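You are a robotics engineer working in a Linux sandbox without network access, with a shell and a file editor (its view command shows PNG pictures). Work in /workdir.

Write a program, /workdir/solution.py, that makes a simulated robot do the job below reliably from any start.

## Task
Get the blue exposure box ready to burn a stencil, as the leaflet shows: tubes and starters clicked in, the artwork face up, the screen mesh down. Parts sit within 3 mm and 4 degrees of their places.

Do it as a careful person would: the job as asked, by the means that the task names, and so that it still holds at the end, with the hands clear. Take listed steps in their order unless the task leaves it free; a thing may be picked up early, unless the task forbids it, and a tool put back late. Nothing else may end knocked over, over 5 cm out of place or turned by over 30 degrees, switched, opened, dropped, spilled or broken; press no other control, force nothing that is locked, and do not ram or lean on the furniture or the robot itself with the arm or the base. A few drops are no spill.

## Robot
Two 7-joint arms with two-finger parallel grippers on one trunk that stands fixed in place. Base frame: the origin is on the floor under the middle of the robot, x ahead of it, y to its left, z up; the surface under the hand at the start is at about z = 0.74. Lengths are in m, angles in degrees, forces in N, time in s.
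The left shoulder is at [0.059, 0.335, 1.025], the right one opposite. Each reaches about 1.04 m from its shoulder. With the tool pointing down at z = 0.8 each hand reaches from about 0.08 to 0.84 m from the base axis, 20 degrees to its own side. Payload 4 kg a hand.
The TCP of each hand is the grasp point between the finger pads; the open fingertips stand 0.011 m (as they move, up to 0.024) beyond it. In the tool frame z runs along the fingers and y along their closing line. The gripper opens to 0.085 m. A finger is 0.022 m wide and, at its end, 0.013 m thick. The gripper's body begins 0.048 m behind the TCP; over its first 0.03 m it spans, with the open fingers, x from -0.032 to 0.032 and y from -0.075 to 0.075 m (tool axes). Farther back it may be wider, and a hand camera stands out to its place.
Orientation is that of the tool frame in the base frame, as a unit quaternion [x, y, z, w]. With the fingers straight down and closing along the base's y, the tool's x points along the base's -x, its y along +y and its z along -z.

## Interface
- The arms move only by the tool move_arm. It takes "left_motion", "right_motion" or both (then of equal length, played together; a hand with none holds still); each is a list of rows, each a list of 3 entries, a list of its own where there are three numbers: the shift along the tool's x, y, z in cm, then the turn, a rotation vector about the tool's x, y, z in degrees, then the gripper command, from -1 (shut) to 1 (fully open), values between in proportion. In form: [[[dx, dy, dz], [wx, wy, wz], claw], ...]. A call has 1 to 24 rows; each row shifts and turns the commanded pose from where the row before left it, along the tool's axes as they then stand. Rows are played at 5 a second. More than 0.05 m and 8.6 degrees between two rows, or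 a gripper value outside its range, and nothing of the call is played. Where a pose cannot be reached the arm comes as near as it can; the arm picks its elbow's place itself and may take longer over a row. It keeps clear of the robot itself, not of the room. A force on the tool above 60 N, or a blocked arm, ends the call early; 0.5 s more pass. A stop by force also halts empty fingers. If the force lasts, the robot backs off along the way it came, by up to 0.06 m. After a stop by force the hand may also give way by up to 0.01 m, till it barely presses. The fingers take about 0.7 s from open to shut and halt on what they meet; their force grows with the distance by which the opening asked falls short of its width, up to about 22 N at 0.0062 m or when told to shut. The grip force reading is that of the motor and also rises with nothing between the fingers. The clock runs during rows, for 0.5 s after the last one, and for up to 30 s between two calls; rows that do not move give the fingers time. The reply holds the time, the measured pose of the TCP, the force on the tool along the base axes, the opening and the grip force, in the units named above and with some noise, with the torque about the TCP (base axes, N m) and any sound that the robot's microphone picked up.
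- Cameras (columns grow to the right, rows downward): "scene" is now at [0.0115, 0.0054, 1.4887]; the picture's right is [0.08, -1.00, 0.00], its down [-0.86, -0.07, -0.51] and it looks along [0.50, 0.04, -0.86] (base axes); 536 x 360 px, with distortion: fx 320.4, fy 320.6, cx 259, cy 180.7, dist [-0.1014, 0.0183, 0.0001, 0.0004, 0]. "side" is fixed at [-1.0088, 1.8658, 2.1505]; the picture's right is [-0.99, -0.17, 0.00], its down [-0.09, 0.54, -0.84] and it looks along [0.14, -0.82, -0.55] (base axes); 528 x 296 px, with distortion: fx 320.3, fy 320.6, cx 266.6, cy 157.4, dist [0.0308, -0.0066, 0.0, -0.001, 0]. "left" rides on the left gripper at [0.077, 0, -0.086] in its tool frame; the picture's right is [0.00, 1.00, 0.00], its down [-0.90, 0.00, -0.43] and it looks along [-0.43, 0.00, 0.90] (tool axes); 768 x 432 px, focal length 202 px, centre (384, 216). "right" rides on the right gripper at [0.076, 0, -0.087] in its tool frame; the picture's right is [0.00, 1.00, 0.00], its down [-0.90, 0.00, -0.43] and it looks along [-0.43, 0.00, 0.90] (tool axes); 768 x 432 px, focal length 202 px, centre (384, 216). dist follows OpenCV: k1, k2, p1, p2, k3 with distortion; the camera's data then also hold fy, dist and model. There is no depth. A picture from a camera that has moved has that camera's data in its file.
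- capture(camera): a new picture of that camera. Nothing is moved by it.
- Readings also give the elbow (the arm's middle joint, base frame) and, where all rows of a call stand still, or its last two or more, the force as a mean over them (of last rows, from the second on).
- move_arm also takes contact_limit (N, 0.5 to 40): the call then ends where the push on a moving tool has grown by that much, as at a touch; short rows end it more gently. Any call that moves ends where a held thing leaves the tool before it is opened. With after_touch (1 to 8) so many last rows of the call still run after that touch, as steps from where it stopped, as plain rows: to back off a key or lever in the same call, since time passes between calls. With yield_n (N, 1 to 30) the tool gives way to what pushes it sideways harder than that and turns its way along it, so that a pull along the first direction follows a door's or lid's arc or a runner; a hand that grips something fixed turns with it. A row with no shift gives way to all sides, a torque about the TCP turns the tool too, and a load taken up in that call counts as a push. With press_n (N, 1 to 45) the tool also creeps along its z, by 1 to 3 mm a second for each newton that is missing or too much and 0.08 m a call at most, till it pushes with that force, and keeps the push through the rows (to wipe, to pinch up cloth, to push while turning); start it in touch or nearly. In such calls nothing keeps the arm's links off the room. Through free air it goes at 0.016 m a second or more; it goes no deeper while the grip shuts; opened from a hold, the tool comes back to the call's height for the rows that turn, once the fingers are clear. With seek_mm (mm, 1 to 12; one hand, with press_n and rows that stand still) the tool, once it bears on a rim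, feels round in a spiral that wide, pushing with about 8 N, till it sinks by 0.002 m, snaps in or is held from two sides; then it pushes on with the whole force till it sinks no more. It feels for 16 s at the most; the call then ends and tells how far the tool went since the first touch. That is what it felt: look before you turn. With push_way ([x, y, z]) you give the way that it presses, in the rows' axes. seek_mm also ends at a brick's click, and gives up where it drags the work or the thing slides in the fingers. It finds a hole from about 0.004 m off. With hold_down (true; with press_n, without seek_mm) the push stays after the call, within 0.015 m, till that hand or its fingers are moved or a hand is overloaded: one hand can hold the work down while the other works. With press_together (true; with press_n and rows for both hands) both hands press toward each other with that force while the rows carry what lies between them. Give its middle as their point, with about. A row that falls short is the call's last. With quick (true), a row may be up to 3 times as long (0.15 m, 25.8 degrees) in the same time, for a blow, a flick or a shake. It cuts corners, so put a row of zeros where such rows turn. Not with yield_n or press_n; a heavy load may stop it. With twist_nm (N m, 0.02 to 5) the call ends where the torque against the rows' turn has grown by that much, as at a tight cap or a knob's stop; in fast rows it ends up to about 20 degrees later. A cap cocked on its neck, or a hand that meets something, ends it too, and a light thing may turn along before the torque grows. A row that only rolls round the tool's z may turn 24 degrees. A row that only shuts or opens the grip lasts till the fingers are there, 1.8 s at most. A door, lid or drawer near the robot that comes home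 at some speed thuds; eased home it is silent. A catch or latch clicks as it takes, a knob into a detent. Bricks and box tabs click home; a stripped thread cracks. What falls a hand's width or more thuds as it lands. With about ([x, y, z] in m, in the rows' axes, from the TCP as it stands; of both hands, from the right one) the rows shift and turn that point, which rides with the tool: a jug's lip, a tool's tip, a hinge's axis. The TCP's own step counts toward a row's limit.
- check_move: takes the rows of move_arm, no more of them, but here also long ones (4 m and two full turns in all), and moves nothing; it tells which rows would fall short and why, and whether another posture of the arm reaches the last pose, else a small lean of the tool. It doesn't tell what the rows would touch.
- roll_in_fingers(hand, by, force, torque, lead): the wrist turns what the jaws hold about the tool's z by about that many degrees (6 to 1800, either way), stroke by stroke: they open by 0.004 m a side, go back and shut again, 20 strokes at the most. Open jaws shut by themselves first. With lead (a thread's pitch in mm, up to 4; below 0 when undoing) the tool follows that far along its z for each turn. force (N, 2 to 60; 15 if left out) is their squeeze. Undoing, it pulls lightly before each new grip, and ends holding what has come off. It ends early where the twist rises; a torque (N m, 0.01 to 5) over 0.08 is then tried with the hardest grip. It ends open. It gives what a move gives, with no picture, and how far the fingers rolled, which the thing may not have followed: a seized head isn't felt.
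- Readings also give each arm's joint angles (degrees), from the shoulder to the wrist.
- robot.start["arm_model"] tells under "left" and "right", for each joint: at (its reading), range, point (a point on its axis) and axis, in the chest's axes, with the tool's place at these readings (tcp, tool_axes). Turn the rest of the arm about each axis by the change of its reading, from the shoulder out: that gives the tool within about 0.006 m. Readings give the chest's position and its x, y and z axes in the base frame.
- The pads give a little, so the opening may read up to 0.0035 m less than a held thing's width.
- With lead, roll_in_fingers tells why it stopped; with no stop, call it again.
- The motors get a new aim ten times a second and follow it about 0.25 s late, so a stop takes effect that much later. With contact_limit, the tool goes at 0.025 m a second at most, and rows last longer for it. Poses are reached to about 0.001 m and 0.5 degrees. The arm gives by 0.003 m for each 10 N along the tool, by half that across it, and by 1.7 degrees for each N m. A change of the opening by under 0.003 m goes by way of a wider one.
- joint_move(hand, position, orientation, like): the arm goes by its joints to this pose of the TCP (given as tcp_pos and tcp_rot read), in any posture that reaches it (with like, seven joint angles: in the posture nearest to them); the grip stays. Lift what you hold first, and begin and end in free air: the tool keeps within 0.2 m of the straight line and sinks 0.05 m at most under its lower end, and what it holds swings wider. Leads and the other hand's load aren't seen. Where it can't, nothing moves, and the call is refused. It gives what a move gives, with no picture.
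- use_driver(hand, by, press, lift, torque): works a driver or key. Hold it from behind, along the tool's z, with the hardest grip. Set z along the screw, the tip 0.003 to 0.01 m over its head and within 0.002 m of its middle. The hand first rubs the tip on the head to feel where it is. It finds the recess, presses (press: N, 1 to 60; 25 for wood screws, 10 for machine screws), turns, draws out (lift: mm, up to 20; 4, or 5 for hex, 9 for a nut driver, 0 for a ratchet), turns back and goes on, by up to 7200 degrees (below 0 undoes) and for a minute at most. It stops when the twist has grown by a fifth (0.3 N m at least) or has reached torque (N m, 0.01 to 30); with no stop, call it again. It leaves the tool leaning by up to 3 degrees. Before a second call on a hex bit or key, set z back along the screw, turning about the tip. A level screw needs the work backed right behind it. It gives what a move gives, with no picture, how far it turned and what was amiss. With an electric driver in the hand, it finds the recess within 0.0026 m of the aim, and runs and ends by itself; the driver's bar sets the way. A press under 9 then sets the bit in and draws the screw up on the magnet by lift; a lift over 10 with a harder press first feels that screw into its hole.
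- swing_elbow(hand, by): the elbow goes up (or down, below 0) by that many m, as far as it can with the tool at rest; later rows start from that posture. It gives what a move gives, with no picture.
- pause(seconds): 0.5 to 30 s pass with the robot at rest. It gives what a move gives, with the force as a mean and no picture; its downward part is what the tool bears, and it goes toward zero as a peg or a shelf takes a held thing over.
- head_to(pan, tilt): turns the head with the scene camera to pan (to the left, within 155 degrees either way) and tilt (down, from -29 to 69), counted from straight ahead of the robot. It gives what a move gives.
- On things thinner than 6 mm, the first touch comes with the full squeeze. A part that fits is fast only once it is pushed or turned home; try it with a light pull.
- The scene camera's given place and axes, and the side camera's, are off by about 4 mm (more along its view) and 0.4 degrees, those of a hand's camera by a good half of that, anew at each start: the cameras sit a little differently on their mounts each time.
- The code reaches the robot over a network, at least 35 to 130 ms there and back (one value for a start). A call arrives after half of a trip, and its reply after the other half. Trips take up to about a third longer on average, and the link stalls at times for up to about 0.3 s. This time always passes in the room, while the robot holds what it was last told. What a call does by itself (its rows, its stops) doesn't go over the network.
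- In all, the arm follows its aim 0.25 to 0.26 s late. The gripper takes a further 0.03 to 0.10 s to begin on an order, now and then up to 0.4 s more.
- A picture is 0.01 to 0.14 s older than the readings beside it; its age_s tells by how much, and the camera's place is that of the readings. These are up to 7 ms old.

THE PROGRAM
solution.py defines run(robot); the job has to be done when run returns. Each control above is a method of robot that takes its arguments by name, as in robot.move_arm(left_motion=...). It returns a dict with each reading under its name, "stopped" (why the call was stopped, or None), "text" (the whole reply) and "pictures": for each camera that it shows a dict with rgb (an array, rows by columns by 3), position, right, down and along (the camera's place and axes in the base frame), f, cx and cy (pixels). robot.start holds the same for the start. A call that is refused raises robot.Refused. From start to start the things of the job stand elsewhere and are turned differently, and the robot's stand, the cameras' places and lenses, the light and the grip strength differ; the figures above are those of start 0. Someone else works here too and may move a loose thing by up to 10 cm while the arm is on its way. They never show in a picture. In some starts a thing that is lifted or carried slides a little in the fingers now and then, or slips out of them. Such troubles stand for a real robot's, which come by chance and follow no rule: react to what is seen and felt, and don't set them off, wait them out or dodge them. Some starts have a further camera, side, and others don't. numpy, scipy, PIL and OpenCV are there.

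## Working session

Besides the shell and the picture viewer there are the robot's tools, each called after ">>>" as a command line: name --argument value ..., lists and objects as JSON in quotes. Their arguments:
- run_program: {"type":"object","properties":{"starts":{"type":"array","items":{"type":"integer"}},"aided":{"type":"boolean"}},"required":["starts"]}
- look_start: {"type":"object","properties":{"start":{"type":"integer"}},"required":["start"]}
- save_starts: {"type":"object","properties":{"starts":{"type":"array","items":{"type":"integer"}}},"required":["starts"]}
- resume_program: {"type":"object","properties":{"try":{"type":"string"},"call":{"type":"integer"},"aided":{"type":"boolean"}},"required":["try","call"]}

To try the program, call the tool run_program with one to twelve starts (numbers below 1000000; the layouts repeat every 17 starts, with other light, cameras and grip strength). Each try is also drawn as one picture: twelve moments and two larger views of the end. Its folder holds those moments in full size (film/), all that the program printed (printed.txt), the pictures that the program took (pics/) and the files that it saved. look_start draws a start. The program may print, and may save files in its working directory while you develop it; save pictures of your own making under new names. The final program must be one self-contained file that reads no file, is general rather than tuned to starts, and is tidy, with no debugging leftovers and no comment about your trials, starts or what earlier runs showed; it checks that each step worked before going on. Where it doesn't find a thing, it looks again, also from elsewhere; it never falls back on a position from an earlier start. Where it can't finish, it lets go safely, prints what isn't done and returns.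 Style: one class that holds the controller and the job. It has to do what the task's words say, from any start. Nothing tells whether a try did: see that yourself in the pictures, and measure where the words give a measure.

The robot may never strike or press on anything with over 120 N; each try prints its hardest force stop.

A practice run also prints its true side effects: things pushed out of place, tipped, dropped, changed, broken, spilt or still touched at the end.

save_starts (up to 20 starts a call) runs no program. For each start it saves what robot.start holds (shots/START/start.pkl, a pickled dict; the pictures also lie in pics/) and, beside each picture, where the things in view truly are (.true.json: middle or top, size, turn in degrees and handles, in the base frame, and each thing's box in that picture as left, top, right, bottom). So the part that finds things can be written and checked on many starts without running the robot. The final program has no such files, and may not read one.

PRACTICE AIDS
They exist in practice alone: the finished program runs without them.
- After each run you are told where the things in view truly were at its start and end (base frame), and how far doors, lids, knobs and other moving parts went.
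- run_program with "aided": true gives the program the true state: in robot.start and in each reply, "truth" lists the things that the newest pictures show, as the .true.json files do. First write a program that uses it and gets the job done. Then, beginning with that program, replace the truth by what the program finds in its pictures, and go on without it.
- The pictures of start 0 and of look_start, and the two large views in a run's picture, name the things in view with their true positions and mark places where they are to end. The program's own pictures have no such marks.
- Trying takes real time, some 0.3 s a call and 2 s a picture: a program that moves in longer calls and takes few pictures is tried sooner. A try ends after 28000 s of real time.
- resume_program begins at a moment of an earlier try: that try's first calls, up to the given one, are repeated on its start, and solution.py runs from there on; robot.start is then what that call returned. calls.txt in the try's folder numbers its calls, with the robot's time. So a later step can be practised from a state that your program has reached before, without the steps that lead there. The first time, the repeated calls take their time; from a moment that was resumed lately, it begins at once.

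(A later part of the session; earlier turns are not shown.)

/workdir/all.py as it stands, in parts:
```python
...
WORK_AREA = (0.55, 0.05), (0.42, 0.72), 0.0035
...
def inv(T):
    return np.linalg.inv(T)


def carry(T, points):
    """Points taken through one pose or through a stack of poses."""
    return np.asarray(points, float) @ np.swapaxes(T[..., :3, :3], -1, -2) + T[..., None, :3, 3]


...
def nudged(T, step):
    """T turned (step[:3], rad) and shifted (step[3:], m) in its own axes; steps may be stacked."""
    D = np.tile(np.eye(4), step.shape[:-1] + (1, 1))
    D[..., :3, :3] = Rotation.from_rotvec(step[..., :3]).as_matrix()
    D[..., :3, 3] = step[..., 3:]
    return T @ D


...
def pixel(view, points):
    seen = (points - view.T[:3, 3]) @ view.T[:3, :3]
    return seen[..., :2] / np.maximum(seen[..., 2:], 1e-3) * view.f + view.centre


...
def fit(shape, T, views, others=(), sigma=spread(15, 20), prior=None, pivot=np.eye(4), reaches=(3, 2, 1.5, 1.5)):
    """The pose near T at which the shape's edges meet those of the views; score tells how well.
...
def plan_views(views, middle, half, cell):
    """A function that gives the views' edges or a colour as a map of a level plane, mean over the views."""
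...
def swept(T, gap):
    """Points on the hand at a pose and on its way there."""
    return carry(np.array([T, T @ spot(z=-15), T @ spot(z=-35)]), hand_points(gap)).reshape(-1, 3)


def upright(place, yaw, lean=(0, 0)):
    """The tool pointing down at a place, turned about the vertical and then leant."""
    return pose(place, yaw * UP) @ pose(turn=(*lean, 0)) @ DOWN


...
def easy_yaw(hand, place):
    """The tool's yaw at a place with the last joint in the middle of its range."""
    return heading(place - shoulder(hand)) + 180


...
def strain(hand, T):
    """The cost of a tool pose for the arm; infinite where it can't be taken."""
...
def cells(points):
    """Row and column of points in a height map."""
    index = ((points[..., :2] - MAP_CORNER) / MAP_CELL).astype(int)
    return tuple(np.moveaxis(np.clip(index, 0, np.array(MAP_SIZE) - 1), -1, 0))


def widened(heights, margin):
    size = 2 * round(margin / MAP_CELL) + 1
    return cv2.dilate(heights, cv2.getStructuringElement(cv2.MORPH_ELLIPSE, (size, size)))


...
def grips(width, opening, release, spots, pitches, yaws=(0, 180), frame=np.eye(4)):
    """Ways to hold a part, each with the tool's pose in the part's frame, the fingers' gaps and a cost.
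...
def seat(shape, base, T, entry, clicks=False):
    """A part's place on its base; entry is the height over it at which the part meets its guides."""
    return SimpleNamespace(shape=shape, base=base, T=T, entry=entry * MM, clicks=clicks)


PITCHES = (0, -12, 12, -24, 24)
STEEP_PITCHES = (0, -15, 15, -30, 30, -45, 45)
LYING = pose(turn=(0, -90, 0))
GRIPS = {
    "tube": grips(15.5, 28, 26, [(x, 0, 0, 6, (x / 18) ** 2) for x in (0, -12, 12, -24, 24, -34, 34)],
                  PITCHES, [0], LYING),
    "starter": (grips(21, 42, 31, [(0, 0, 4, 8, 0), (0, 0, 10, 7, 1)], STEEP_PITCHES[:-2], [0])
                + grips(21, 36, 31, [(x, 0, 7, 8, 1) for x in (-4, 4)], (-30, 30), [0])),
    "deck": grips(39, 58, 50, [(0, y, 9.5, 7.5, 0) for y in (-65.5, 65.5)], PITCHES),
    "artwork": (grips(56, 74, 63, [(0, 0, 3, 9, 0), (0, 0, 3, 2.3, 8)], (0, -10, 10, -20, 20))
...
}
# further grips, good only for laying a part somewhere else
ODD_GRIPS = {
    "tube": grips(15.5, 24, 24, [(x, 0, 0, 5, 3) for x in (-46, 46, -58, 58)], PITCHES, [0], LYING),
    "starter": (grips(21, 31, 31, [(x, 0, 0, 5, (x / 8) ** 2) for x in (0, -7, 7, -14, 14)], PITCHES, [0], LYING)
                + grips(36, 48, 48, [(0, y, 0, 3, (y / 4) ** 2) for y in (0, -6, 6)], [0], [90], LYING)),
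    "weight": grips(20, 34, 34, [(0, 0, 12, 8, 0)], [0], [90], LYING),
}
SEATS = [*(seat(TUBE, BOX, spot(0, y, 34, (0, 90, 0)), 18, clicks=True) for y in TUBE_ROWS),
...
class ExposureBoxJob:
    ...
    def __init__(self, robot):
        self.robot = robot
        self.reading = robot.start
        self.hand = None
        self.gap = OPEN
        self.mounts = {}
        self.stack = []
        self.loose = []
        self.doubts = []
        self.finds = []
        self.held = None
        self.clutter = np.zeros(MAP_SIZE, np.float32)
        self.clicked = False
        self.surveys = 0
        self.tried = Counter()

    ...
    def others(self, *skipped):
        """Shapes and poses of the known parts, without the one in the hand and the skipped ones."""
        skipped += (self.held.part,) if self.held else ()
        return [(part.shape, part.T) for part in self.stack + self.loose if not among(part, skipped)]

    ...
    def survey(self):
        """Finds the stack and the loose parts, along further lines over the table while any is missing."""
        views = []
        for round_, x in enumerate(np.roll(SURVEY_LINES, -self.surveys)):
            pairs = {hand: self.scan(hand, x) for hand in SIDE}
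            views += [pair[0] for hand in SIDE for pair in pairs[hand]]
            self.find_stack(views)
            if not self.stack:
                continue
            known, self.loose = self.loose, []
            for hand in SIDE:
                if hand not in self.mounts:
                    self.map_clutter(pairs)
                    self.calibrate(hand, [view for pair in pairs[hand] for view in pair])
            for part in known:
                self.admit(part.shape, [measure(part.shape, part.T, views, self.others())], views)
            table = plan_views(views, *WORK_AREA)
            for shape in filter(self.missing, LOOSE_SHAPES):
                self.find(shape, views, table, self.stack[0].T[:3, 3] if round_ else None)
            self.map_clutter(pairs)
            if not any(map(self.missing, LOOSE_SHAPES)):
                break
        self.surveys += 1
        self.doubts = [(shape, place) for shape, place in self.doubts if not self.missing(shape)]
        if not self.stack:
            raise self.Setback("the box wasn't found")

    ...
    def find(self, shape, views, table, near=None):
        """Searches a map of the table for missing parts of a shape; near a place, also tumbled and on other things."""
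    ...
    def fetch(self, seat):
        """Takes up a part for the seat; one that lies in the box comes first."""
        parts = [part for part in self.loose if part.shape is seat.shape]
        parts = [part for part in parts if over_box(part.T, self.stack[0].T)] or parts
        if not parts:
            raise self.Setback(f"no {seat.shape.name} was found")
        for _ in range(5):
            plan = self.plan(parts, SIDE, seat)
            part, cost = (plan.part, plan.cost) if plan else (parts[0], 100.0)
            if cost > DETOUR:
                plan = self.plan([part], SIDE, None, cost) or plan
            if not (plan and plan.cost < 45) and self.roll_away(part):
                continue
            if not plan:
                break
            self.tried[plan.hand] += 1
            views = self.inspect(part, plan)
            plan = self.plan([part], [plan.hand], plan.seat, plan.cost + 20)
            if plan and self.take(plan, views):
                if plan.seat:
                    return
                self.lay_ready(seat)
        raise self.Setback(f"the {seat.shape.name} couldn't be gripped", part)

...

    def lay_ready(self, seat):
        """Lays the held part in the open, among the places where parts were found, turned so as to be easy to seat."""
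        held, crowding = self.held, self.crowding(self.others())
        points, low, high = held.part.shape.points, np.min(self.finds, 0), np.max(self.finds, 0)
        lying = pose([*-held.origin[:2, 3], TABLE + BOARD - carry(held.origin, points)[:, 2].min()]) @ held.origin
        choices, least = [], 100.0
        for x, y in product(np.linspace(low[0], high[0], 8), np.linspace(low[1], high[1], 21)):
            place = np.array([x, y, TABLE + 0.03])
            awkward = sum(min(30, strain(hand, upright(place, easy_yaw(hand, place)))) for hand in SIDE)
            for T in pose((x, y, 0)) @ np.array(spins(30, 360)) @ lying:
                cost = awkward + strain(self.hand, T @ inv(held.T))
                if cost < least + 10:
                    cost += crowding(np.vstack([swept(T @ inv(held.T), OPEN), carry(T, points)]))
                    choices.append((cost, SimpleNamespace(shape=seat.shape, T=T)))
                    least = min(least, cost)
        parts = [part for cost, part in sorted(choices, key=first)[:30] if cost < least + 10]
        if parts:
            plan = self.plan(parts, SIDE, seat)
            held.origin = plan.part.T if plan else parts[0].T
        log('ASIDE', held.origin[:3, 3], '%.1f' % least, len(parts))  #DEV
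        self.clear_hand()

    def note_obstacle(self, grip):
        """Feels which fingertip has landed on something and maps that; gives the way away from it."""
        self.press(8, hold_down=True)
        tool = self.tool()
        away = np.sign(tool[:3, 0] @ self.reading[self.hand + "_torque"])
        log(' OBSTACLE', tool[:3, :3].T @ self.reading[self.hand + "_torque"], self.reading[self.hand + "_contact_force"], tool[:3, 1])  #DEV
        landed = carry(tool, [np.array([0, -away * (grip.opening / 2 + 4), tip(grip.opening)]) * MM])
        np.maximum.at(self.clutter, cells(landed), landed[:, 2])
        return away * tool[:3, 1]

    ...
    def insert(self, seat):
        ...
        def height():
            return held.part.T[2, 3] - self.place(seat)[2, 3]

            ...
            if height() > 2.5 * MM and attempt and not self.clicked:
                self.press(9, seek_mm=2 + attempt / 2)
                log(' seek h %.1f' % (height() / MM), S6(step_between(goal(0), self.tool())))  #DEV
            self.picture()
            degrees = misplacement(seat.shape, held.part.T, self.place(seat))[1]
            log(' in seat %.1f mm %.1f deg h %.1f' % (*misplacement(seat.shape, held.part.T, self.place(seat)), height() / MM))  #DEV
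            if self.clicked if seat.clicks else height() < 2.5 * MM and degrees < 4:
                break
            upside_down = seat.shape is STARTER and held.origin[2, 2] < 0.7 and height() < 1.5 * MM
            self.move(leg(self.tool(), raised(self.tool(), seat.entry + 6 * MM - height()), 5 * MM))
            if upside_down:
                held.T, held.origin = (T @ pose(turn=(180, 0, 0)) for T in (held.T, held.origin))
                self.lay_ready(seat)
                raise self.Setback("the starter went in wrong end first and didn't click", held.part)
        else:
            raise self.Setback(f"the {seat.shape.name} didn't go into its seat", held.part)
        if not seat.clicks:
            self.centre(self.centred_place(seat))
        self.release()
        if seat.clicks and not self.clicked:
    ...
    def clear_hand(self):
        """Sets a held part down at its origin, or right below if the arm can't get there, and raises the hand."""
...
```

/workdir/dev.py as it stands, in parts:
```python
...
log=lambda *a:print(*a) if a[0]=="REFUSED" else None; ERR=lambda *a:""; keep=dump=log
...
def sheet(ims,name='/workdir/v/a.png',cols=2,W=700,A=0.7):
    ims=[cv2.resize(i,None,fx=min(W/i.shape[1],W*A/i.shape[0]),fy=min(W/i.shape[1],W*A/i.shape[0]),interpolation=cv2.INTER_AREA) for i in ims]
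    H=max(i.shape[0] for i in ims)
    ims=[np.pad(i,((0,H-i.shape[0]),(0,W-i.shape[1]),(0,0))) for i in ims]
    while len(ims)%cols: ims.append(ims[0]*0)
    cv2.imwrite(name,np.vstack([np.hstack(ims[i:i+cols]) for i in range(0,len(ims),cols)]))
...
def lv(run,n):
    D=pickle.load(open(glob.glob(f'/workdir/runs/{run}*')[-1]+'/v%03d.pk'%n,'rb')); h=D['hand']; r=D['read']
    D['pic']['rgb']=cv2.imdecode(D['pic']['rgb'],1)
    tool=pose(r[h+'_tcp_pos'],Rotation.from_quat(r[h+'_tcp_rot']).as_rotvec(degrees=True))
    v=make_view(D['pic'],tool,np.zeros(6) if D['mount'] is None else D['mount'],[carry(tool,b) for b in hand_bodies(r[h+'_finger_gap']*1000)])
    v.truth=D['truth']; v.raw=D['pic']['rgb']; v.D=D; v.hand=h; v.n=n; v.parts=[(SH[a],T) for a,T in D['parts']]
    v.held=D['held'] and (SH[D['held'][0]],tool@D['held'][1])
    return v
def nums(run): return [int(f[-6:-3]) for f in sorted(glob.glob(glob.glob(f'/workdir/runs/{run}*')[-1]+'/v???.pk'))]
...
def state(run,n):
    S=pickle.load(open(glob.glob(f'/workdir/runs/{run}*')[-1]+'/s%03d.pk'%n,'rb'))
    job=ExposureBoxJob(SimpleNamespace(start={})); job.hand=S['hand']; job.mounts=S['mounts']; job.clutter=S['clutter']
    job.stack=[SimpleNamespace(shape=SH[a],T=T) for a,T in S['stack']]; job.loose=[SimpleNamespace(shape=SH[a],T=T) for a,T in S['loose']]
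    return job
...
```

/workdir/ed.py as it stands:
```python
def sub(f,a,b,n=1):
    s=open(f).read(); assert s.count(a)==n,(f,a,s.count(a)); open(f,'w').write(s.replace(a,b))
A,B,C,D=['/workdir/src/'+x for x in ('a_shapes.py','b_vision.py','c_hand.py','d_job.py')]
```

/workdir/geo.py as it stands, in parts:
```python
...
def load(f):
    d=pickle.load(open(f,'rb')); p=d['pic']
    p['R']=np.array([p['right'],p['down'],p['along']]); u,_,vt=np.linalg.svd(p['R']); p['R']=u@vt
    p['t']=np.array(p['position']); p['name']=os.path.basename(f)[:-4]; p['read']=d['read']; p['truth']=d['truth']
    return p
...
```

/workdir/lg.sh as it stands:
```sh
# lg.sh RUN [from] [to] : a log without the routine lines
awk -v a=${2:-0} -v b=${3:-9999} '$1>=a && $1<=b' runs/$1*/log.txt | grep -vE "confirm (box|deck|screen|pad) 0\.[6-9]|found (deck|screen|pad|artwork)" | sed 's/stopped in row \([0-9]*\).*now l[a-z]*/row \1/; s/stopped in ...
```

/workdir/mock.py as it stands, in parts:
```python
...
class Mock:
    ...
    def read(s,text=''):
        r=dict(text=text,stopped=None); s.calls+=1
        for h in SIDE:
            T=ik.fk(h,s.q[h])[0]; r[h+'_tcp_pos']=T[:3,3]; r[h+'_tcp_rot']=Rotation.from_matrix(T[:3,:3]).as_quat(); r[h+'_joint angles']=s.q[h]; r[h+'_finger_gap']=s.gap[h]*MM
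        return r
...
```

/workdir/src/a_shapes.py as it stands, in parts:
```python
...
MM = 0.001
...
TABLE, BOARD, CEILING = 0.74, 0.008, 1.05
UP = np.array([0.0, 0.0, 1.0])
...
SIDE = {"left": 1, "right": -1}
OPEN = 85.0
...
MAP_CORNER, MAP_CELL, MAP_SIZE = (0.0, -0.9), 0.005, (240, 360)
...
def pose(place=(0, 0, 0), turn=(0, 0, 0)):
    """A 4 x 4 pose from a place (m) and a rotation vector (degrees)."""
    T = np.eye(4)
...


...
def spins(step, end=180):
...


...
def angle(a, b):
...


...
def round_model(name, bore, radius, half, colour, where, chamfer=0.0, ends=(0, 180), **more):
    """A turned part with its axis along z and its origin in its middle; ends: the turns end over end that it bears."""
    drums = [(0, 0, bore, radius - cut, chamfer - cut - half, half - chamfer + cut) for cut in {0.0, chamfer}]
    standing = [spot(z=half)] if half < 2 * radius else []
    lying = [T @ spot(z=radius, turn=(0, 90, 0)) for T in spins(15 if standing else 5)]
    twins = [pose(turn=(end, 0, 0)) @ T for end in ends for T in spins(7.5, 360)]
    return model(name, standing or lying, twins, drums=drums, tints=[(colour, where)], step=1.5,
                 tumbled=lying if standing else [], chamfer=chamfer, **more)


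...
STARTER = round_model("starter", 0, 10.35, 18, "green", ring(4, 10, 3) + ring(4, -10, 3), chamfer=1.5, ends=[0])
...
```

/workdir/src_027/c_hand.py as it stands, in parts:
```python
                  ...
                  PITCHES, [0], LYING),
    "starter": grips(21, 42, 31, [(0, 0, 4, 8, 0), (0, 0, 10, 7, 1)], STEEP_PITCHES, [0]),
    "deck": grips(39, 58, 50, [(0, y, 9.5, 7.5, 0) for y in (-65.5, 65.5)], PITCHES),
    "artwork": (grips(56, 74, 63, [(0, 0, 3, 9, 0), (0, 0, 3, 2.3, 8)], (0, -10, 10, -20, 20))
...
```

>>> run_program --starts '[92,93,94,95,96,97]'

```text
start 92: the program ran to its end; ended at 901 s after 497 calls; force stops 0; side effects: none; picture: runs/030_start92/film.png
truly, at the start (base frame, m): exposure box middle [0.622, 0.041, 0.771], turned -173.0 degrees; window deck middle [0.669, 0.487, 0.773], turned 80.0 degrees; artwork plate middle [0.476, 0.403, 0.761], turned -88.0 degrees; coated screen middle [0.659, -0.21, 0.768], turned -90.0 degrees; pressure pad middle [0.527, -0.17, 0.775], turned -90.0 degrees; ring weight middle [0.43, 0.508, 0.758], turned 38.0 degrees; ring weight middle [0.515, 0.186, 0.75], turned 6.0 degrees; lamp tube middle [0.431, -0.024, 0.752], turned -77.0 degrees; lamp tube middle [0.536, -0.342, 0.756], turned -71.0 degrees; lamp starter middle [0.451, -0.255, 0.766], turned 51.0 degrees; lamp starter middle [0.416, -0.38, 0.758], turned 129.0 degrees; lamp board middle [0.562, -0.21, 0.75], turned -90.0 degrees
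truly, at the end (base frame, m): exposure box middle [0.622, 0.041, 0.771], turned -173.0 degrees; window deck middle [0.622, 0.042, 0.81], turned 7.0 degrees; artwork plate middle [0.622, 0.041, 0.805], turned 7.0 degrees; coated screen middle [0.621, 0.042, 0.818], turned -173.0 degrees; pressure pad middle [0.621, 0.041, 0.837], turned -173.0 degrees; ring weight middle [0.58, 0.036, 0.843], turned -53.0 degrees; ring weight middle [0.664, 0.047, 0.843], turned 136.0 degrees; lamp tube middle [0.627, -0.004, 0.774], turned 7.0 degrees; deck board middle [0.576, 0.406, 0.749], turned -88.0 degrees; lamp board middle [0.562, -0.21, 0.75], turned -90.0 degrees; green t-shirt middle [0.598, 0.738, 0.766]
The box is ready.

start 93: the program ran to its end; ended at 957 s after 538 calls; force stops 0; side effects: none; picture: runs/030_start93/film.png
truly, at the start (base frame, m): exposure box middle [0.573, 0.107, 0.771], turned -19.0 degrees; window deck middle [0.666, 0.497, 0.768], turned -20.0 degrees; artwork plate middle [0.423, 0.434, 0.761], turned -91.0 degrees; coated screen middle [0.667, -0.258, 0.768], turned 76.0 degrees; pressure pad middle [0.477, -0.17, 0.775], turned -90.0 degrees; ring weight middle [0.346, 0.343, 0.756], turned -111.0 degrees; ring weight middle [0.434, 0.612, 0.75], turned -25.0 degrees; lamp tube middle [0.373, -0.384, 0.748], turned 175.0 degrees; lamp tube middle [0.584, -0.057, 0.748], turned 179.0 degrees; lamp starter middle [0.557, -0.209, 0.766], turned -78.0 degrees; lamp starter middle [0.546, -0.337, 0.766], turned 109.0 degrees; deck board middle [0.523, 0.433, 0.749], turned -91.0 degrees; lamp board middle [0.512, -0.21, 0.75], turned -90.0 degrees; green t-shirt middle [0.548, 0.738, 0.766]
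truly, at the end (base frame, m): exposure box middle [0.573, 0.107, 0.771], turned -19.0 degrees; window deck middle [0.573, 0.107, 0.81], turned -19.0 degrees; artwork plate middle [0.574, 0.107, 0.805], turned 161.0 degrees; coated screen middle [0.574, 0.107, 0.818], turned -19.0 degrees; pressure pad middle [0.574, 0.107, 0.837], turned 161.0 degrees; ring weight middle [0.615, 0.094, 0.843], turned -72.0 degrees; ring weight middle [0.533, 0.121, 0.843], turned -123.0 degrees; lamp tube middle [0.588, 0.15, 0.774], turned 161.0 degrees; lamp tube middle [0.574, 0.111, 0.774], turned 161.0 degrees; deck board middle [0.523, 0.432, 0.749], turned -91.0 degrees; lamp board middle [0.512, -0.21, 0.75], turned -90.0 degrees; green t-shirt middle [0.548, 0.738, 0.766]
The box is ready.

start 94: the program ran to its end; ended at 990 s after 587 calls; force stops 0; side effects: none; picture: runs/030_start94/film.png
truly, at the start (base frame, m): exposure box middle [0.506, 0.077, 0.771], turned 82.0 degrees; window deck middle [0.68, 0.44, 0.769], turned 3.0 degrees; artwork plate middle [0.462, 0.36, 0.761], turned -90.0 degrees; coated screen middle [0.708, -0.272, 0.768], turned -152.0 degrees; pressure pad middle [0.527, -0.22, 0.775], turned -90.0 degrees; ring weight middle [0.465, 0.542, 0.75], turned 148.0 degrees; ring weight middle [0.714, 0.155, 0.75], turned -14.0 degrees; lamp tube middle [0.524, -0.093, 0.748], turned -168.0 degrees; lamp tube middle [0.521, -0.426, 0.753], turned 99.0 degrees; lamp starter middle [0.447, -0.469, 0.758], turned -43.0 degrees; lamp starter middle [0.38, -0.12, 0.758], turned -98.0 degrees; lamp board middle [0.562, -0.26, 0.75], turned -90.0 degrees; deck board middle [0.562, 0.36, 0.749], turned -90.0 degrees
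truly, at the end (base frame, m): exposure box middle [0.506, 0.077, 0.771], turned 82.0 degrees; window deck middle [0.506, 0.077, 0.81], turned -98.0 degrees; artwork plate middle [0.506, 0.077, 0.805], turned -98.0 degrees; coated screen middle [0.507, 0.078, 0.818], turned -98.0 degrees; pressure pad middle [0.507, 0.078, 0.837], turned -97.0 degrees; ring weight middle [0.512, 0.12, 0.843], turned 113.0 degrees; ring weight middle [0.502, 0.036, 0.843], turned -150.0 degrees; deck board middle [0.562, 0.36, 0.749], turned -90.0 degrees; lamp board middle [0.562, -0.26, 0.75], turned -90.0 degrees; green t-shirt middle [0.598, 0.688, 0.766]
The box is ready.

start 95: the program ran to its end; ended at 944 s after 556 calls; force stops 0; side effects: none; picture: runs/030_start95/film.png
truly, at the start (base frame, m): exposure box middle [0.507, 0.025, 0.771], turned 146.0 degrees; window deck middle [0.57, 0.386, 0.771], turned -12.0 degrees; artwork plate middle [0.357, 0.358, 0.761], turned -92.0 degrees; coated screen middle [0.634, -0.312, 0.767], turned -151.0 degrees; pressure pad middle [0.427, -0.22, 0.775], turned -90.0 degrees; ring weight middle [0.456, 0.54, 0.75], turned 38.0 degrees; ring weight middle [0.318, 0.112, 0.75], turned -102.0 degrees; lamp tube middle [0.309, -0.22, 0.76], turned -90.0 degrees; lamp tube middle [0.599, -0.183, 0.756], turned 174.0 degrees; lamp starter middle [0.45, -0.339, 0.766], turned -66.0 degrees; lamp starter middle [0.39, -0.487, 0.758], turned 26.0 degrees; deck board middle [0.457, 0.354, 0.749], turned -92.0 degrees; lamp board middle [0.462, -0.26, 0.75], turned -90.0 degrees; leaflet middle [0.809, 0.025, 0.873], turned -90.0 degrees
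truly, at the end (base frame, m): exposure box middle [0.507, 0.025, 0.771], turned 146.0 degrees; window deck middle [0.508, 0.025, 0.81], turned -34.0 degrees; artwork plate middle [0.507, 0.026, 0.805], turned -34.0 degrees; coated screen middle [0.507, 0.025, 0.818], turned 145.0 degrees; pressure pad middle [0.507, 0.025, 0.837], turned 146.0 degrees; ring weight middle [0.542, 0.001, 0.843], turned -20.0 degrees; ring weight middle [0.472, 0.05, 0.843], turned -5.0 degrees; lamp tube middle [0.505, 0.022, 0.775], turned 146.0 degrees; deck board middle [0.457, 0.354, 0.749], turned -92.0 degrees; green t-shirt middle [0.498, 0.688, 0.766]; lamp board middle [0.462, -0.26, 0.75], turned -90.0 degrees
The box is ready.

start 96: the program ran to its end; ended at 836 s after 493 calls; force stops 0; side effects: none; picture: runs/030_start96/film.png
truly, at the start (base frame, m): exposure box middle [0.575, -0.072, 0.771], turned -95.0 degrees; window deck middle [0.607, 0.333, 0.773], turned -150.0 degrees; artwork plate middle [0.428, 0.28, 0.761], turned -89.0 degrees; coated screen middle [0.553, -0.504, 0.76], turned -152.0 degrees; pressure pad middle [0.48, -0.323, 0.775], turned -89.0 degrees; ring weight middle [0.401, 0.018, 0.75], turned 45.0 degrees; ring weight middle [0.366, 0.384, 0.758], turned -107.0 degrees; lamp tube middle [0.394, -0.134, 0.748], turned -108.0 degrees; lamp tube middle [0.406, -0.299, 0.76], turned -86.0 degrees; lamp starter middle [0.316, -0.485, 0.758], turned 25.0 degrees; lamp starter middle [0.363, -0.389, 0.766], turned -26.0 degrees; deck board middle [0.528, 0.282, 0.749], turned -89.0 degrees; lamp board middle [0.516, -0.362, 0.75], turned -89.0 degrees
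truly, at the end (base frame, m): exposure box middle [0.575, -0.072, 0.771], turned -95.0 degrees; window deck middle [0.576, -0.072, 0.81], turned 85.0 degrees; artwork plate middle [0.576, -0.072, 0.805], turned -95.0 degrees; coated screen middle [0.576, -0.073, 0.818], turned -96.0 degrees; pressure pad middle [0.575, -0.072, 0.837], turned 84.0 degrees; ring weight middle [0.579, -0.029, 0.843], turned 133.0 degrees; ring weight middle [0.571, -0.114, 0.843], turned 120.0 degrees; lamp tube middle [0.621, -0.076, 0.774], turned -95.0 degrees; green t-shirt middle [0.548, 0.588, 0.766]; lamp board middle [0.516, -0.362, 0.75], turned -89.0 degrees; deck board middle [0.528, 0.282, 0.749], turned -89.0 degrees
The box is ready.

start 97: the program ran to its end; ended at 1034 s after 586 calls; force stops 0; side effects: none; picture: runs/030_start97/film.png
truly, at the start (base frame, m): exposure box middle [0.404, -0.014, 0.771], turned -162.0 degrees; window deck middle [0.508, 0.332, 0.773], turned 2.0 degrees; artwork plate middle [0.292, 0.329, 0.761], turned -91.0 degrees; coated screen middle [0.557, -0.362, 0.767], turned -177.0 degrees; pressure pad middle [0.375, -0.271, 0.775], turned -90.0 degrees; ring weight middle [0.251, 0.156, 0.75], turned 20.0 degrees; ring weight middle [0.578, 0.138, 0.75], turned 84.0 degrees; lamp tube middle [0.256, -0.27, 0.76], turned -90.0 degrees; lamp tube middle [0.308, -0.493, 0.748], turned -175.0 degrees; lamp starter middle [0.412, -0.157, 0.758], turned 172.0 degrees; lamp starter middle [0.504, -0.523, 0.758], turned -51.0 degrees; leaflet middle [0.742, 0.003, 0.873], turned -98.0 degrees; lamp board middle [0.409, -0.311, 0.75], turned -90.0 degrees; deck board middle [0.392, 0.328, 0.749], turned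 -91.0 degrees
truly, at the end (base frame, m): exposure box middle [0.404, -0.014, 0.771], turned -162.0 degrees; window deck middle [0.405, -0.013, 0.81], turned 18.0 degrees; artwork plate middle [0.405, -0.014, 0.805], turned 18.0 degrees; coated screen middle [0.404, -0.013, 0.818], turned -162.0 degrees; pressure pad middle [0.405, -0.013, 0.837], turned -161.0 degrees; ring weight middle [0.445, 0.0, 0.843], turned 16.0 degrees; ring weight middle [0.364, -0.026, 0.843], turned 108.0 degrees; lamp tube middle [0.406, -0.018, 0.774], turned -161.0 degrees; lamp tube middle [0.419, -0.057, 0.774], turned -161.0 degrees; green t-shirt middle [0.448, 0.637, 0.766]; lamp board middle [0.409, -0.311, 0.75], turned -90.0 degrees; deck board middle [0.392, 0.328, 0.749], turned -91.0 degrees
The box is ready.
```

```bash
cd /workdir; ls runs/030_start94 runs/030_start94/film; ls runs/030_start94/pics | wc -l; ls runs/030_start94/pics | sed -n 1,8p; sed -n 100,106p runs/030_start94/calls.txt | cut -c1-300; du -sh runs; df -h . | tail -1
```

```text
runs/030_start94:
calls.txt
film
film.png
pics
printed.txt
solution.py

runs/030_start94/film:
00_0s.png
01_32s.png
02_63s.png
03_105s.png
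04_187s.png
05_232s.png
06_326s.png
07_408s.png
08_568s.png
09_784s.png
10_870s.png
11_990s.png
298
000_left.json
000_left.png
000_right.json
000_right.png
000_scene.json
000_scene.png
000_side.json
000_side.png
100 196.7 s move_arm
101 197.7 s move_arm
102 198.7 s move_arm
103 202.2 s move_arm
104 202.2 s capture
105 204.1 s move_arm
106 205.8 s move_arm
5.6G	runs
/dev/vda        252G  7.0G   75G   9% /
```

View /workdir/runs/030_start94/film.png

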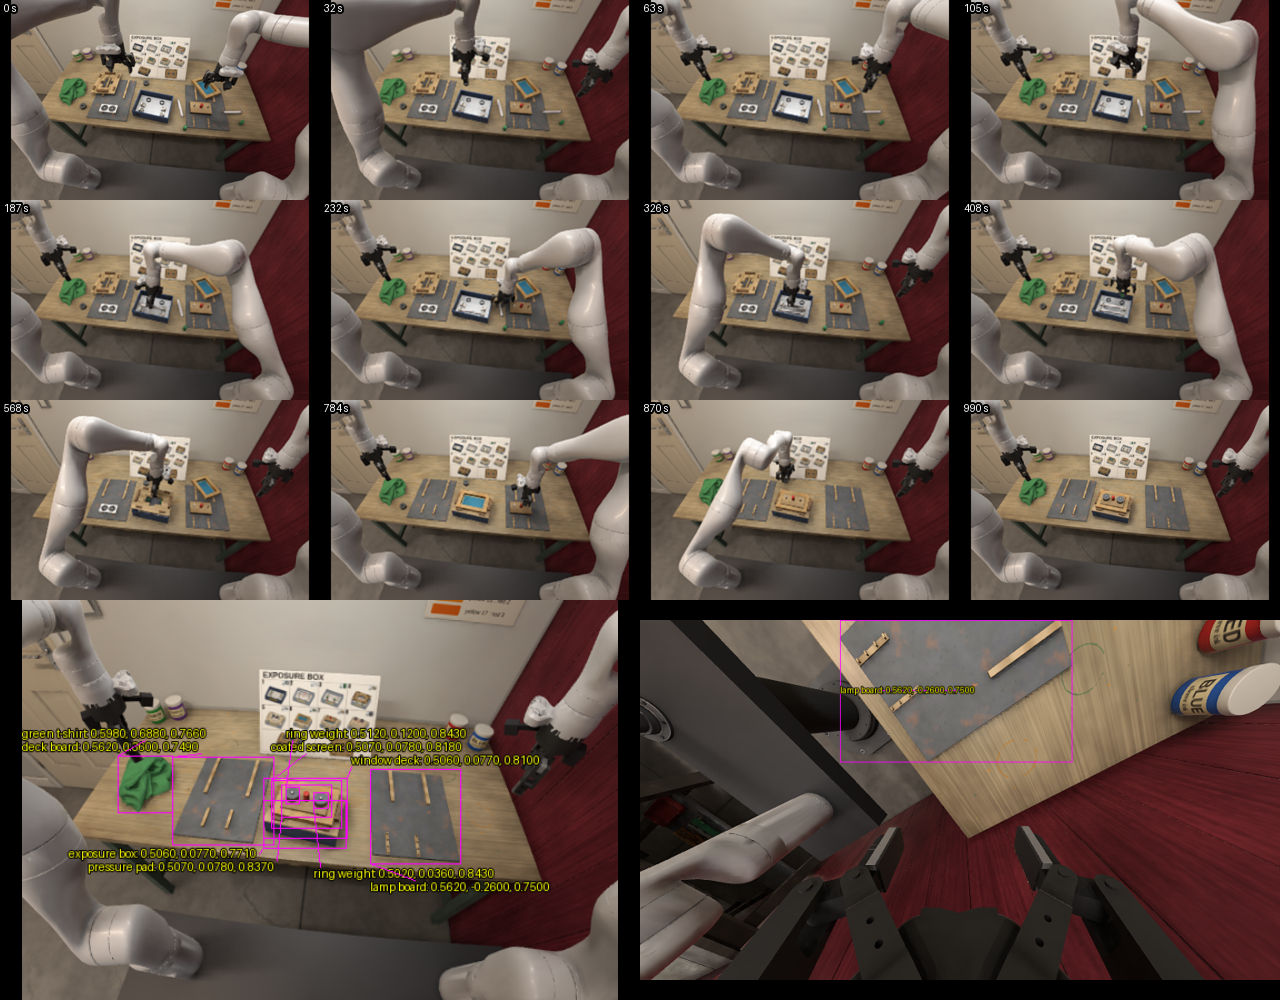

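```bash
cd /workdir && cat > q24.py <<'E'
from dev import *
out=[]
for run in ['029_start86','029_start87','029_start88','029_start90']:
    for n in nums(run):
        if n<180: continue
        D=pickle.load(open(glob.glob(f'/workdir/runs/{run}*')[-1]+'/v%03d.pk'%n,'rb'))
        if D['held']: continue
        for t in D['truth'] or []:
            if t['name']=='lamp starter' and t.get('tilt',0)>60:
                out.append((np.linalg.norm(np.array(D['pic']['position'])-t['centre']),run,n,t))
out.sort(key=first); ims=[]
for d,run,n,t in out[:12]:
    v=lv(run,n); u=pixel(v,np.array([t['centre']]))[0].astype(int); 
    im=v.raw[max(u[1]-36,0):u[1]+36,u[0]-36:u[0]+36,::-1]; im=np.clip(255*(im/255)**0.6,0,255).astype(np.uint8)
    ims.append(cv2.resize(im,None,fx=4,fy=4,interpolation=cv2.INTER_CUBIC)); print('%.3f'%d,run,n,{k:t[k] for k in t if k in('tilt','yaw','size')})
sheet(ims,cols=6,W=250,A=1)
E
python q24.py
```

```text
0.158 029_start86 414 {'size': [0.021, 0.021, 0.036], 'yaw': 46.0, 'tilt': 90}
0.161 029_start86 226 {'size': [0.021, 0.021, 0.036], 'yaw': 96.0, 'tilt': 90}
0.166 029_start86 266 {'size': [0.021, 0.021, 0.036], 'yaw': 68.0, 'tilt': 90}
0.167 029_start88 372 {'size': [0.021, 0.021, 0.036], 'yaw': -2.0, 'tilt': 90}
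0.167 029_start88 567 {'size': [0.021, 0.021, 0.036], 'yaw': -123.0, 'tilt': 90}
0.168 029_start87 293 {'size': [0.021, 0.021, 0.036], 'yaw': -19.0, 'tilt': 90}
0.168 029_start86 294 {'size': [0.021, 0.021, 0.036], 'yaw': -111.0, 'tilt': 90}
0.169 029_start88 660 {'size': [0.021, 0.021, 0.036], 'yaw': -24.0, 'tilt': 90}
0.169 029_start90 241 {'size': [0.021, 0.021, 0.036], 'yaw': -105.0, 'tilt': 90}
0.169 029_start88 541 {'size': [0.021, 0.021, 0.036], 'yaw': 28.0, 'tilt': 90}
0.170 029_start90 266 {'size': [0.021, 0.021, 0.036], 'yaw': -74.0, 'tilt': 90}
0.170 029_start88 481 {'size': [0.021, 0.021, 0.036], 'yaw': -33.0, 'tilt': 90}
```

View /workdir/v/a.png

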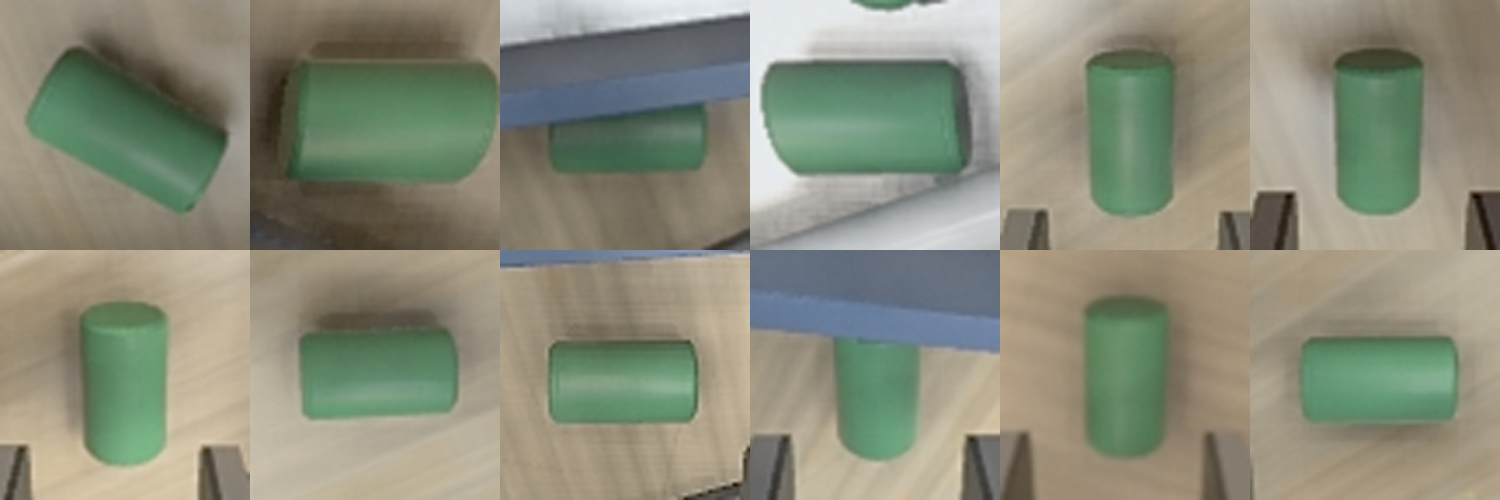

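```bash
cd /workdir && cat > q24.py <<'E'
from dev import *
ims=[]
for run,lo,hi in [('029_start91',180,200),('029_start91',495,520),('029_start88',270,300),('029_start89',260,295)]:
    out=[]
    for n in nums(run):
        if not lo<n<hi: continue
        D=pickle.load(open(glob.glob(f'/workdir/runs/{run}*')[-1]+'/v%03d.pk'%n,'rb'))
        for t in D['truth'] or []:
            if t['name']=='lamp starter' and t.get('tilt',0)>20:
                out.append((np.linalg.norm(np.array(D['pic']['position'])-t['centre']),run,n,t))
    out.sort(key=first)
    for d,run,n,t in out[:2]:
        v=lv(run,n); u=pixel(v,np.array([t['centre']]))[0].astype(int); 
        im=v.raw[max(u[1]-90,0):u[1]+90,max(u[0]-90,0):u[0]+90,::-1]
        ims.append(cv2.resize(im,None,fx=2,fy=2,interpolation=cv2.INTER_CUBIC)); print('%.3f'%d,run,n,{k:t[k] for k in t if k in('tilt','yaw')},carry(inv(v.parts[0][1]),[t['centre']])[0]*1000)
run='029_start86'; ns=nums(run); job=state(run,int(sorted(glob.glob(f'runs/{run}/s???.pk'))[0][-6:-3]))
vs=[lv(run,n) for n in ns[:12:2]]
for v in vs: v.T=nudged(v.given,job.mounts[v.hand])
table=plan_views(vs,*WORK_AREA); E=np.hypot(*table(2)); print(E.shape,WORK_AREA)
cv2.imwrite('v/b.png',np.clip(cv2.blur(E,(5,5)).T[::-1,::-1]*600,0,255))
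sheet(ims,cols=4,W=340,A=1)
E
python q24.py;  W=150 sh lg.sh 029_start91 178 201
```

```text
0.202 029_start91 185 {'yaw': 74.0, 'tilt': 90} [-65.69 -28.76  25.78]
0.203 029_start91 199 {'yaw': -99.0, 'tilt': 90} [-64.49 -30.65  24.78]
0.274 029_start91 502 {'yaw': -105.0, 'tilt': 90} [-64.09 -30.49  25.04]
0.275 029_start91 518 {'yaw': -105.0, 'tilt': 90} [-64.09 -30.49  25.04]
0.204 029_start88 275 {'yaw': -3.0, 'tilt': 90} [-22.32 -15.97  24.68]
0.208 029_start88 273 {'yaw': -3.0, 'tilt': 90} [-22.32 -15.97  24.68]
0.184 029_start89 264 {'yaw': 145.0, 'tilt': 65} [-214.01  -22.33   15.92]
0.202 029_start89 262 {'yaw': 145.0, 'tilt': 65} [-214.01  -22.33   15.92]
(412, 240) ((0.55, 0.05), (0.42, 0.72), 0.0035)
178 found starter 0.67 [ 0.59 -0.01  0.77] up -0.03 e(-1.5 1.1 0.7)
178 stroke right 6.2 [0.26 0.96 0.  ] 0.017 tilt 0 roll 44
185  confirm starter 0.65 273 [-0.2 0.8 4.9|1.4 1.0 -0.7] e(-1.0 0.4 -0.9)
185 stroke right 17.2 [0.26 0.96 0.  ] 0.017 tilt 0 roll 44
190     > {'cl': 2} row 6 F [0.3, -0.9, 0.5]
190  on top True [-0.0 -0.0 0.0|-0.8 -0.6 -0.0]
191  rolled [ 8.6 32.7 -5.5]
192 PLAN ASIDE starter left 84.1 [-0.02  0.    0.  ] gc 1.1 tilt 10 roll 17
192 stroke left 6.7 [-0.26 -0.96  0.  ] 0.017 tilt 0 roll -74
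201  confirm starter 0.11 272 [0.5 2.1 -0.3|4.1 1.2 -1.5] e(4.0 14.0 -4.1)
201 SETBACK the starter isn't where it was[ WARN:0@1.626] global loadsave.cpp:1063 imwrite_ Unsupported depth image for selected encoder is fallbacked to CV_8U.
```

View /workdir/v/a.png

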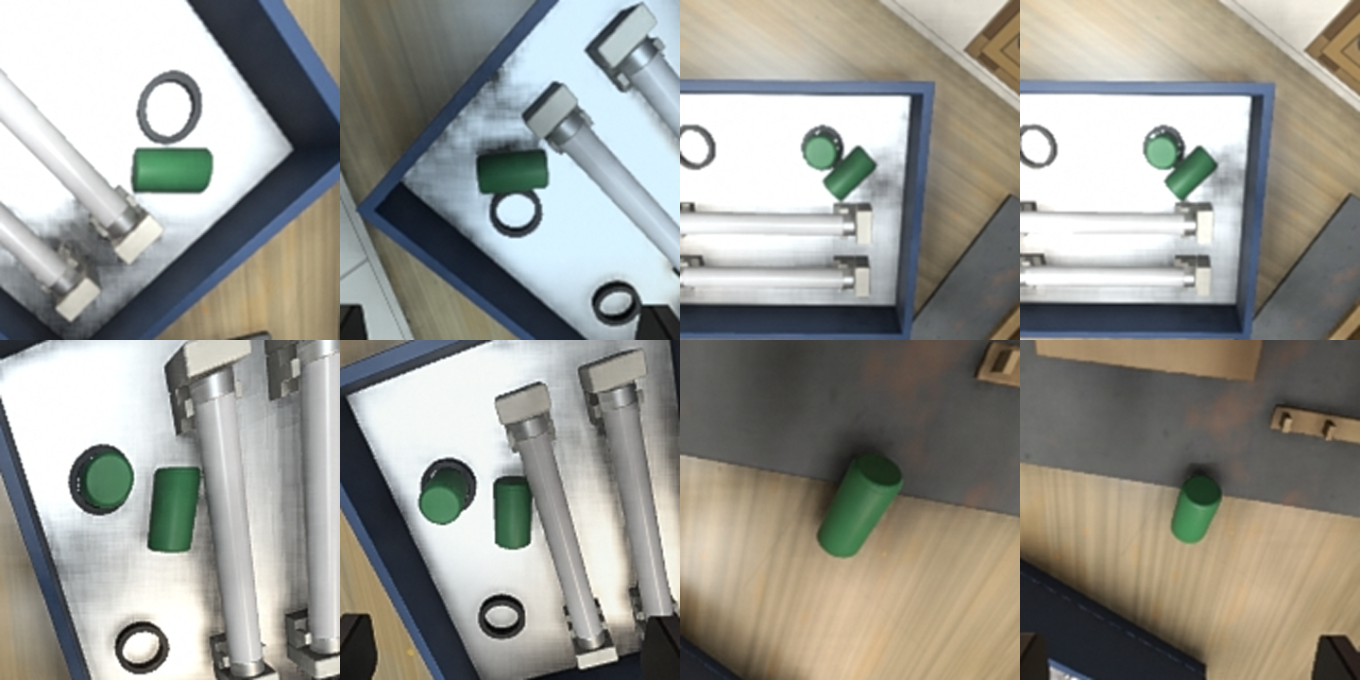

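View /workdir/v/b.png

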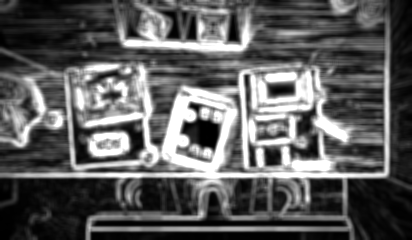

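```bash
cd /workdir && cp -r src src_030 && sed -n 1,40p src/a_shapes.py && cat > e13.py <<'E'
from ed import *
sub(A,"""    twins = [pose(turn=(end, 0, 0)) @ T for end in ends for T in spins(7.5, 360)]
""","""    propped = [T @ pose(turn=(0, degrees, 0)) for T in lying[::2] for degrees in (-25, 25)]
    twins = [pose(turn=(end, 0, 0)) @ T for end in ends for T in spins(7.5, 360)]
""")
sub(A,"tumbled=lying if standing else []","tumbled=lying + propped if standing else []")
sub(C,"STEEP_PITCHES = (0, -15, 15, -30, 30, -45, 45)\nLYING = pose(turn=(0, -90, 0))\n","STEEP_PITCHES = (0, -15, 15, -30, 30)\nLYING, UPENDED = pose(turn=(0, -90, 0)), pose(turn=(180, 0, 0))\n")
sub(C,'''    "starter": (grips(21, 42, 31, [(0, 0, 4, 8, 0), (0, 0, 10, 7, 1)], STEEP_PITCHES[:-2], [0])
                + grips(21, 36, 31, [(x, 0, 7, 8, 1) for x in (-4, 4)], (-30, 30), [0])),
''','''    "starter": grips(21, 42, 31, [(0, 0, 4, 8, 0), (0, 0, 10, 7, 1)], STEEP_PITCHES, [0]),
''')
sub(C,'''# further grips, good only for laying a part somewhere else
''','''# further grips, good only for laying a part somewhere else; those at -30 degrees can give it a quarter turn
''')
sub(C,'''    "starter": (grips(21, 31, 31, [(x, 0, 0, 5, (x / 8) ** 2) for x in (0, -7, 7, -14, 14)], PITCHES, [0], LYING)
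                + grips(36, 48, 48, [(0, y, 0, 3, (y / 4) ** 2) for y in (0, -6, 6)], [0], [90], LYING)),
    "weight": grips(20, 34, 34, [(0, 0, 12, 8, 0)], [0], [90], LYING),
''','''    "starter": (grips(21, 36, 36, [(4, 0, 0, 8, 0)], [-30], [180], LYING)
                + grips(21, 42, 36, [(0, 0, 7, 8, 0)], [-30], [0], UPENDED)
                + grips(21, 31, 31, [(x, 0, 0, low, 15 - low + (x / 8) ** 2)
                                     for x, low in product((0, -7, 7, -14, 14), (5, 2))], PITCHES, [0], LYING)
                + grips(36, 48, 48, [(0, y, 0, 3, 10 + (y / 4) ** 2) for y in (0, -6, 6)], [0], [90], LYING)),
    "weight": (grips(42, 62, 56, [(0, 0, 0, 7, 0)], [-30], [0], LYING)
               + grips(20, 34, 34, [(0, 0, 12, 8, 10)], [0], [90], LYING)),
''')
s=open(D).read(); a=s.index("    def lay_ready(self, seat):"); b=s.index("    def note_obstacle")
s=s[:a]+'''    def open_places(self, T):
        """The held part, tilted as at T, at the best places to lay it: open, plain and among those of the finds."""
        held, crowding, rough = self.held, self.crowding(self.others()), widened(self.rough, 0.015)
        shape, low, high = held.part.shape, np.min(self.finds, 0), np.max(self.finds, 0)
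        T = min(T @ shape.twins, key=lambda T: (T @ inv(held.T))[2, 2])
        turned = np.array(spins(30, 360)) @ pose([*-T[:2, 3], TABLE + BOARD - carry(T, shape.points)[:, 2].min()]) @ T
        choices, least = [], 100.0
        for x, y in product(np.linspace(low[0], high[0], 10), np.linspace(low[1], high[1], 26)):
            place = np.array([x, y, TABLE + 0.03])
            awkward = sum(min(10, strain(hand, upright(place, easy_yaw(hand, place)))) for hand in SIDE)
            for T in pose((x, y, 0)) @ turned:
                points = carry(T, shape.points)
                cost = awkward + 40 * rough[cells(points)].max() + strain(self.hand, T @ inv(held.T))
                if cost < least + 4:
                    cost += crowding(np.vstack([swept(T @ inv(held.T), OPEN), points]))
                    choices.append((cost, SimpleNamespace(shape=shape, T=T)))
                    least = min(least, cost)
        log(' open places', '%.1f' % least, len(choices))  #DEV
        return [part for cost, part in sorted(choices, key=first)[:20] if cost < least + 4]

    def lay_ready(self, seat):
        """Lays the held part in the open, as upright as the grip allows, and so that it is easy to take again."""
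        held = self.held
        parts = next(filter(None, map(self.open_places, (seat.shape.rests[0], seat.shape.tumbled[0], held.origin))), [])
        if parts:
            plan = self.plan(parts, SIDE, seat) or self.plan(parts, SIDE, None)
            held.origin = plan.part.T if plan else parts[0].T
        log('ASIDE', held.origin[:3, 3], 'up %.1f' % held.origin[2, 2], len(parts), 'tilt %.0f' % angle((held.origin @ inv(held.T))[:3, 2], -UP))  #DEV
        self.clear_hand()

'''+s[b:]
open(D,'w').write(s)
sub(D,"plan.cost < 45) and self.roll_away","plan.cost < 50) and self.roll_away")
sub(D,"""        self.clutter = np.zeros(MAP_SIZE, np.float32)
""","""        self.clutter, self.rough = np.zeros((2, *MAP_SIZE), np.float32)
""")
sub(D,"""            table = plan_views(views, *WORK_AREA)
            for shape in filter""","""            table = plan_views(views, *WORK_AREA)
            self.rough[cells(table.plane)] = cv2.blur(np.hypot(*table(2)), (3, 3))
            for shape in filter""")
sub(D,"upside_down = seat.shape is STARTER and held.origin[2, 2] < 0.7 and height() < 1.5 * MM","upside_down = seat.shape is STARTER and attempt and height() < 1.5 * MM")
sub(D,"held.T, held.origin = (T @ pose(turn=(180, 0, 0)) for T in (held.T, held.origin))","held.T, held.prior, held.origin = (T @ UPENDED for T in (held.T, held.prior, held.origin))")
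E
python e13.py && cat > q24.py <<'E'
from dev import *
run='029_start89'; ns=nums(run); job=state(run,224)
for lo,hi in ((247,260),(264,281),(454,468)):
    vs=[lv(run,n) for n in ns if lo<n<hi][-3:]
    job.loose=[p for p in job.loose if p.shape is not STARTER]; t0=time.time(); place=np.array([0.48,-0.16,0.8])
    job.find(STARTER,vs,plan_views(vs,place[:2],(0.22,0.22),WORK_AREA[2]),place)
    print([(p.T[:3,3],p.T[:3,2],fit(STARTER,p.T,vs).score) for p in job.loose if p.shape is STARTER],time.time()-t0)
ims=[]
for run in ('029_start86','029_start88','029_start90'):
    ns=nums(run); job=state(run,int(sorted(glob.glob(f'runs/{run}/s???.pk'))[0][-6:-3]))
    vs=[lv(run,n) for n in ns[:12:2]]
    for v in vs: v.T=nudged(v.given,job.mounts[v.hand])
    table=plan_views(vs,*WORK_AREA); job.rough[cells(table.plane)] = cv2.blur(np.hypot(*table(2)), (3, 3))
    np.save(f'v/rough{run[-2:]}.npy',job.rough)
    R=widened(job.rough,0.025)[30:210,30:340][::-1,::-1]
    ims.append(cv2.applyColorMap(np.clip(R*255,0,255).astype(np.uint8),cv2.COLORMAP_JET))
sheet(ims,cols=3,W=480)
E
python q24.py
```

```text
"""Gets the blue exposure box ready to burn a stencil.

Every part is a small solid model whose edges are fitted to the pictures of the hand cameras.
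Each is gripped where the hand has room, measured again in the fingers, lowered into its seat
by touch and checked there before the next one is fetched.
"""
import re
from collections import Counter
from contextlib import suppress
from copy import copy
from functools import lru_cache
from itertools import combinations, product
from operator import itemgetter
from types import SimpleNamespace

import cv2
import numpy as np
from scipy.ndimage import maximum_filter1d
from scipy.spatial import ConvexHull
from scipy.spatial.transform import Rotation

MM = 0.001
FIXED = 0.001
TABLE, BOARD, CEILING = 0.74, 0.008, 1.05
UP = np.array([0.0, 0.0, 1.0])
DOWN = np.diag([-1.0, 1.0, -1.0, 1.0])
SIDE = {"left": 1, "right": -1}
OPEN = 85.0
UPPER_ARM, FOREARM, WRIST = 0.4208, 0.3145, 0.3095
SHORTEST, LONGEST = 0.25, 0.725
STEEP = 38.0
WORK_AREA = (0.55, 0.05), (0.42, 0.72), 0.0035
SURVEY_LINES = (0.52, 0.6, 0.46)
MAP_CORNER, MAP_CELL, MAP_SIZE = (0.0, -0.9), 0.005, (240, 360)
first = itemgetter(0)


# ---------------------------------------------------------------- poses

def pose(place=(0, 0, 0), turn=(0, 0, 0)):
[(array([ 0.5 , -0.14,  0.76]), array([ 0.04,  0.89, -0.46]), np.float64(0.7838350254583369))] 17.509443759918213
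[(array([ 0.5 , -0.14,  0.76]), array([ 0.05,  0.91, -0.42]), np.float64(0.8647142994048439))] 18.802153825759888
[(array([ 0.5 , -0.14,  0.76]), array([ 0.05,  0.91, -0.42]), np.float64(0.8687152810167551))] 19.873915433883667
```

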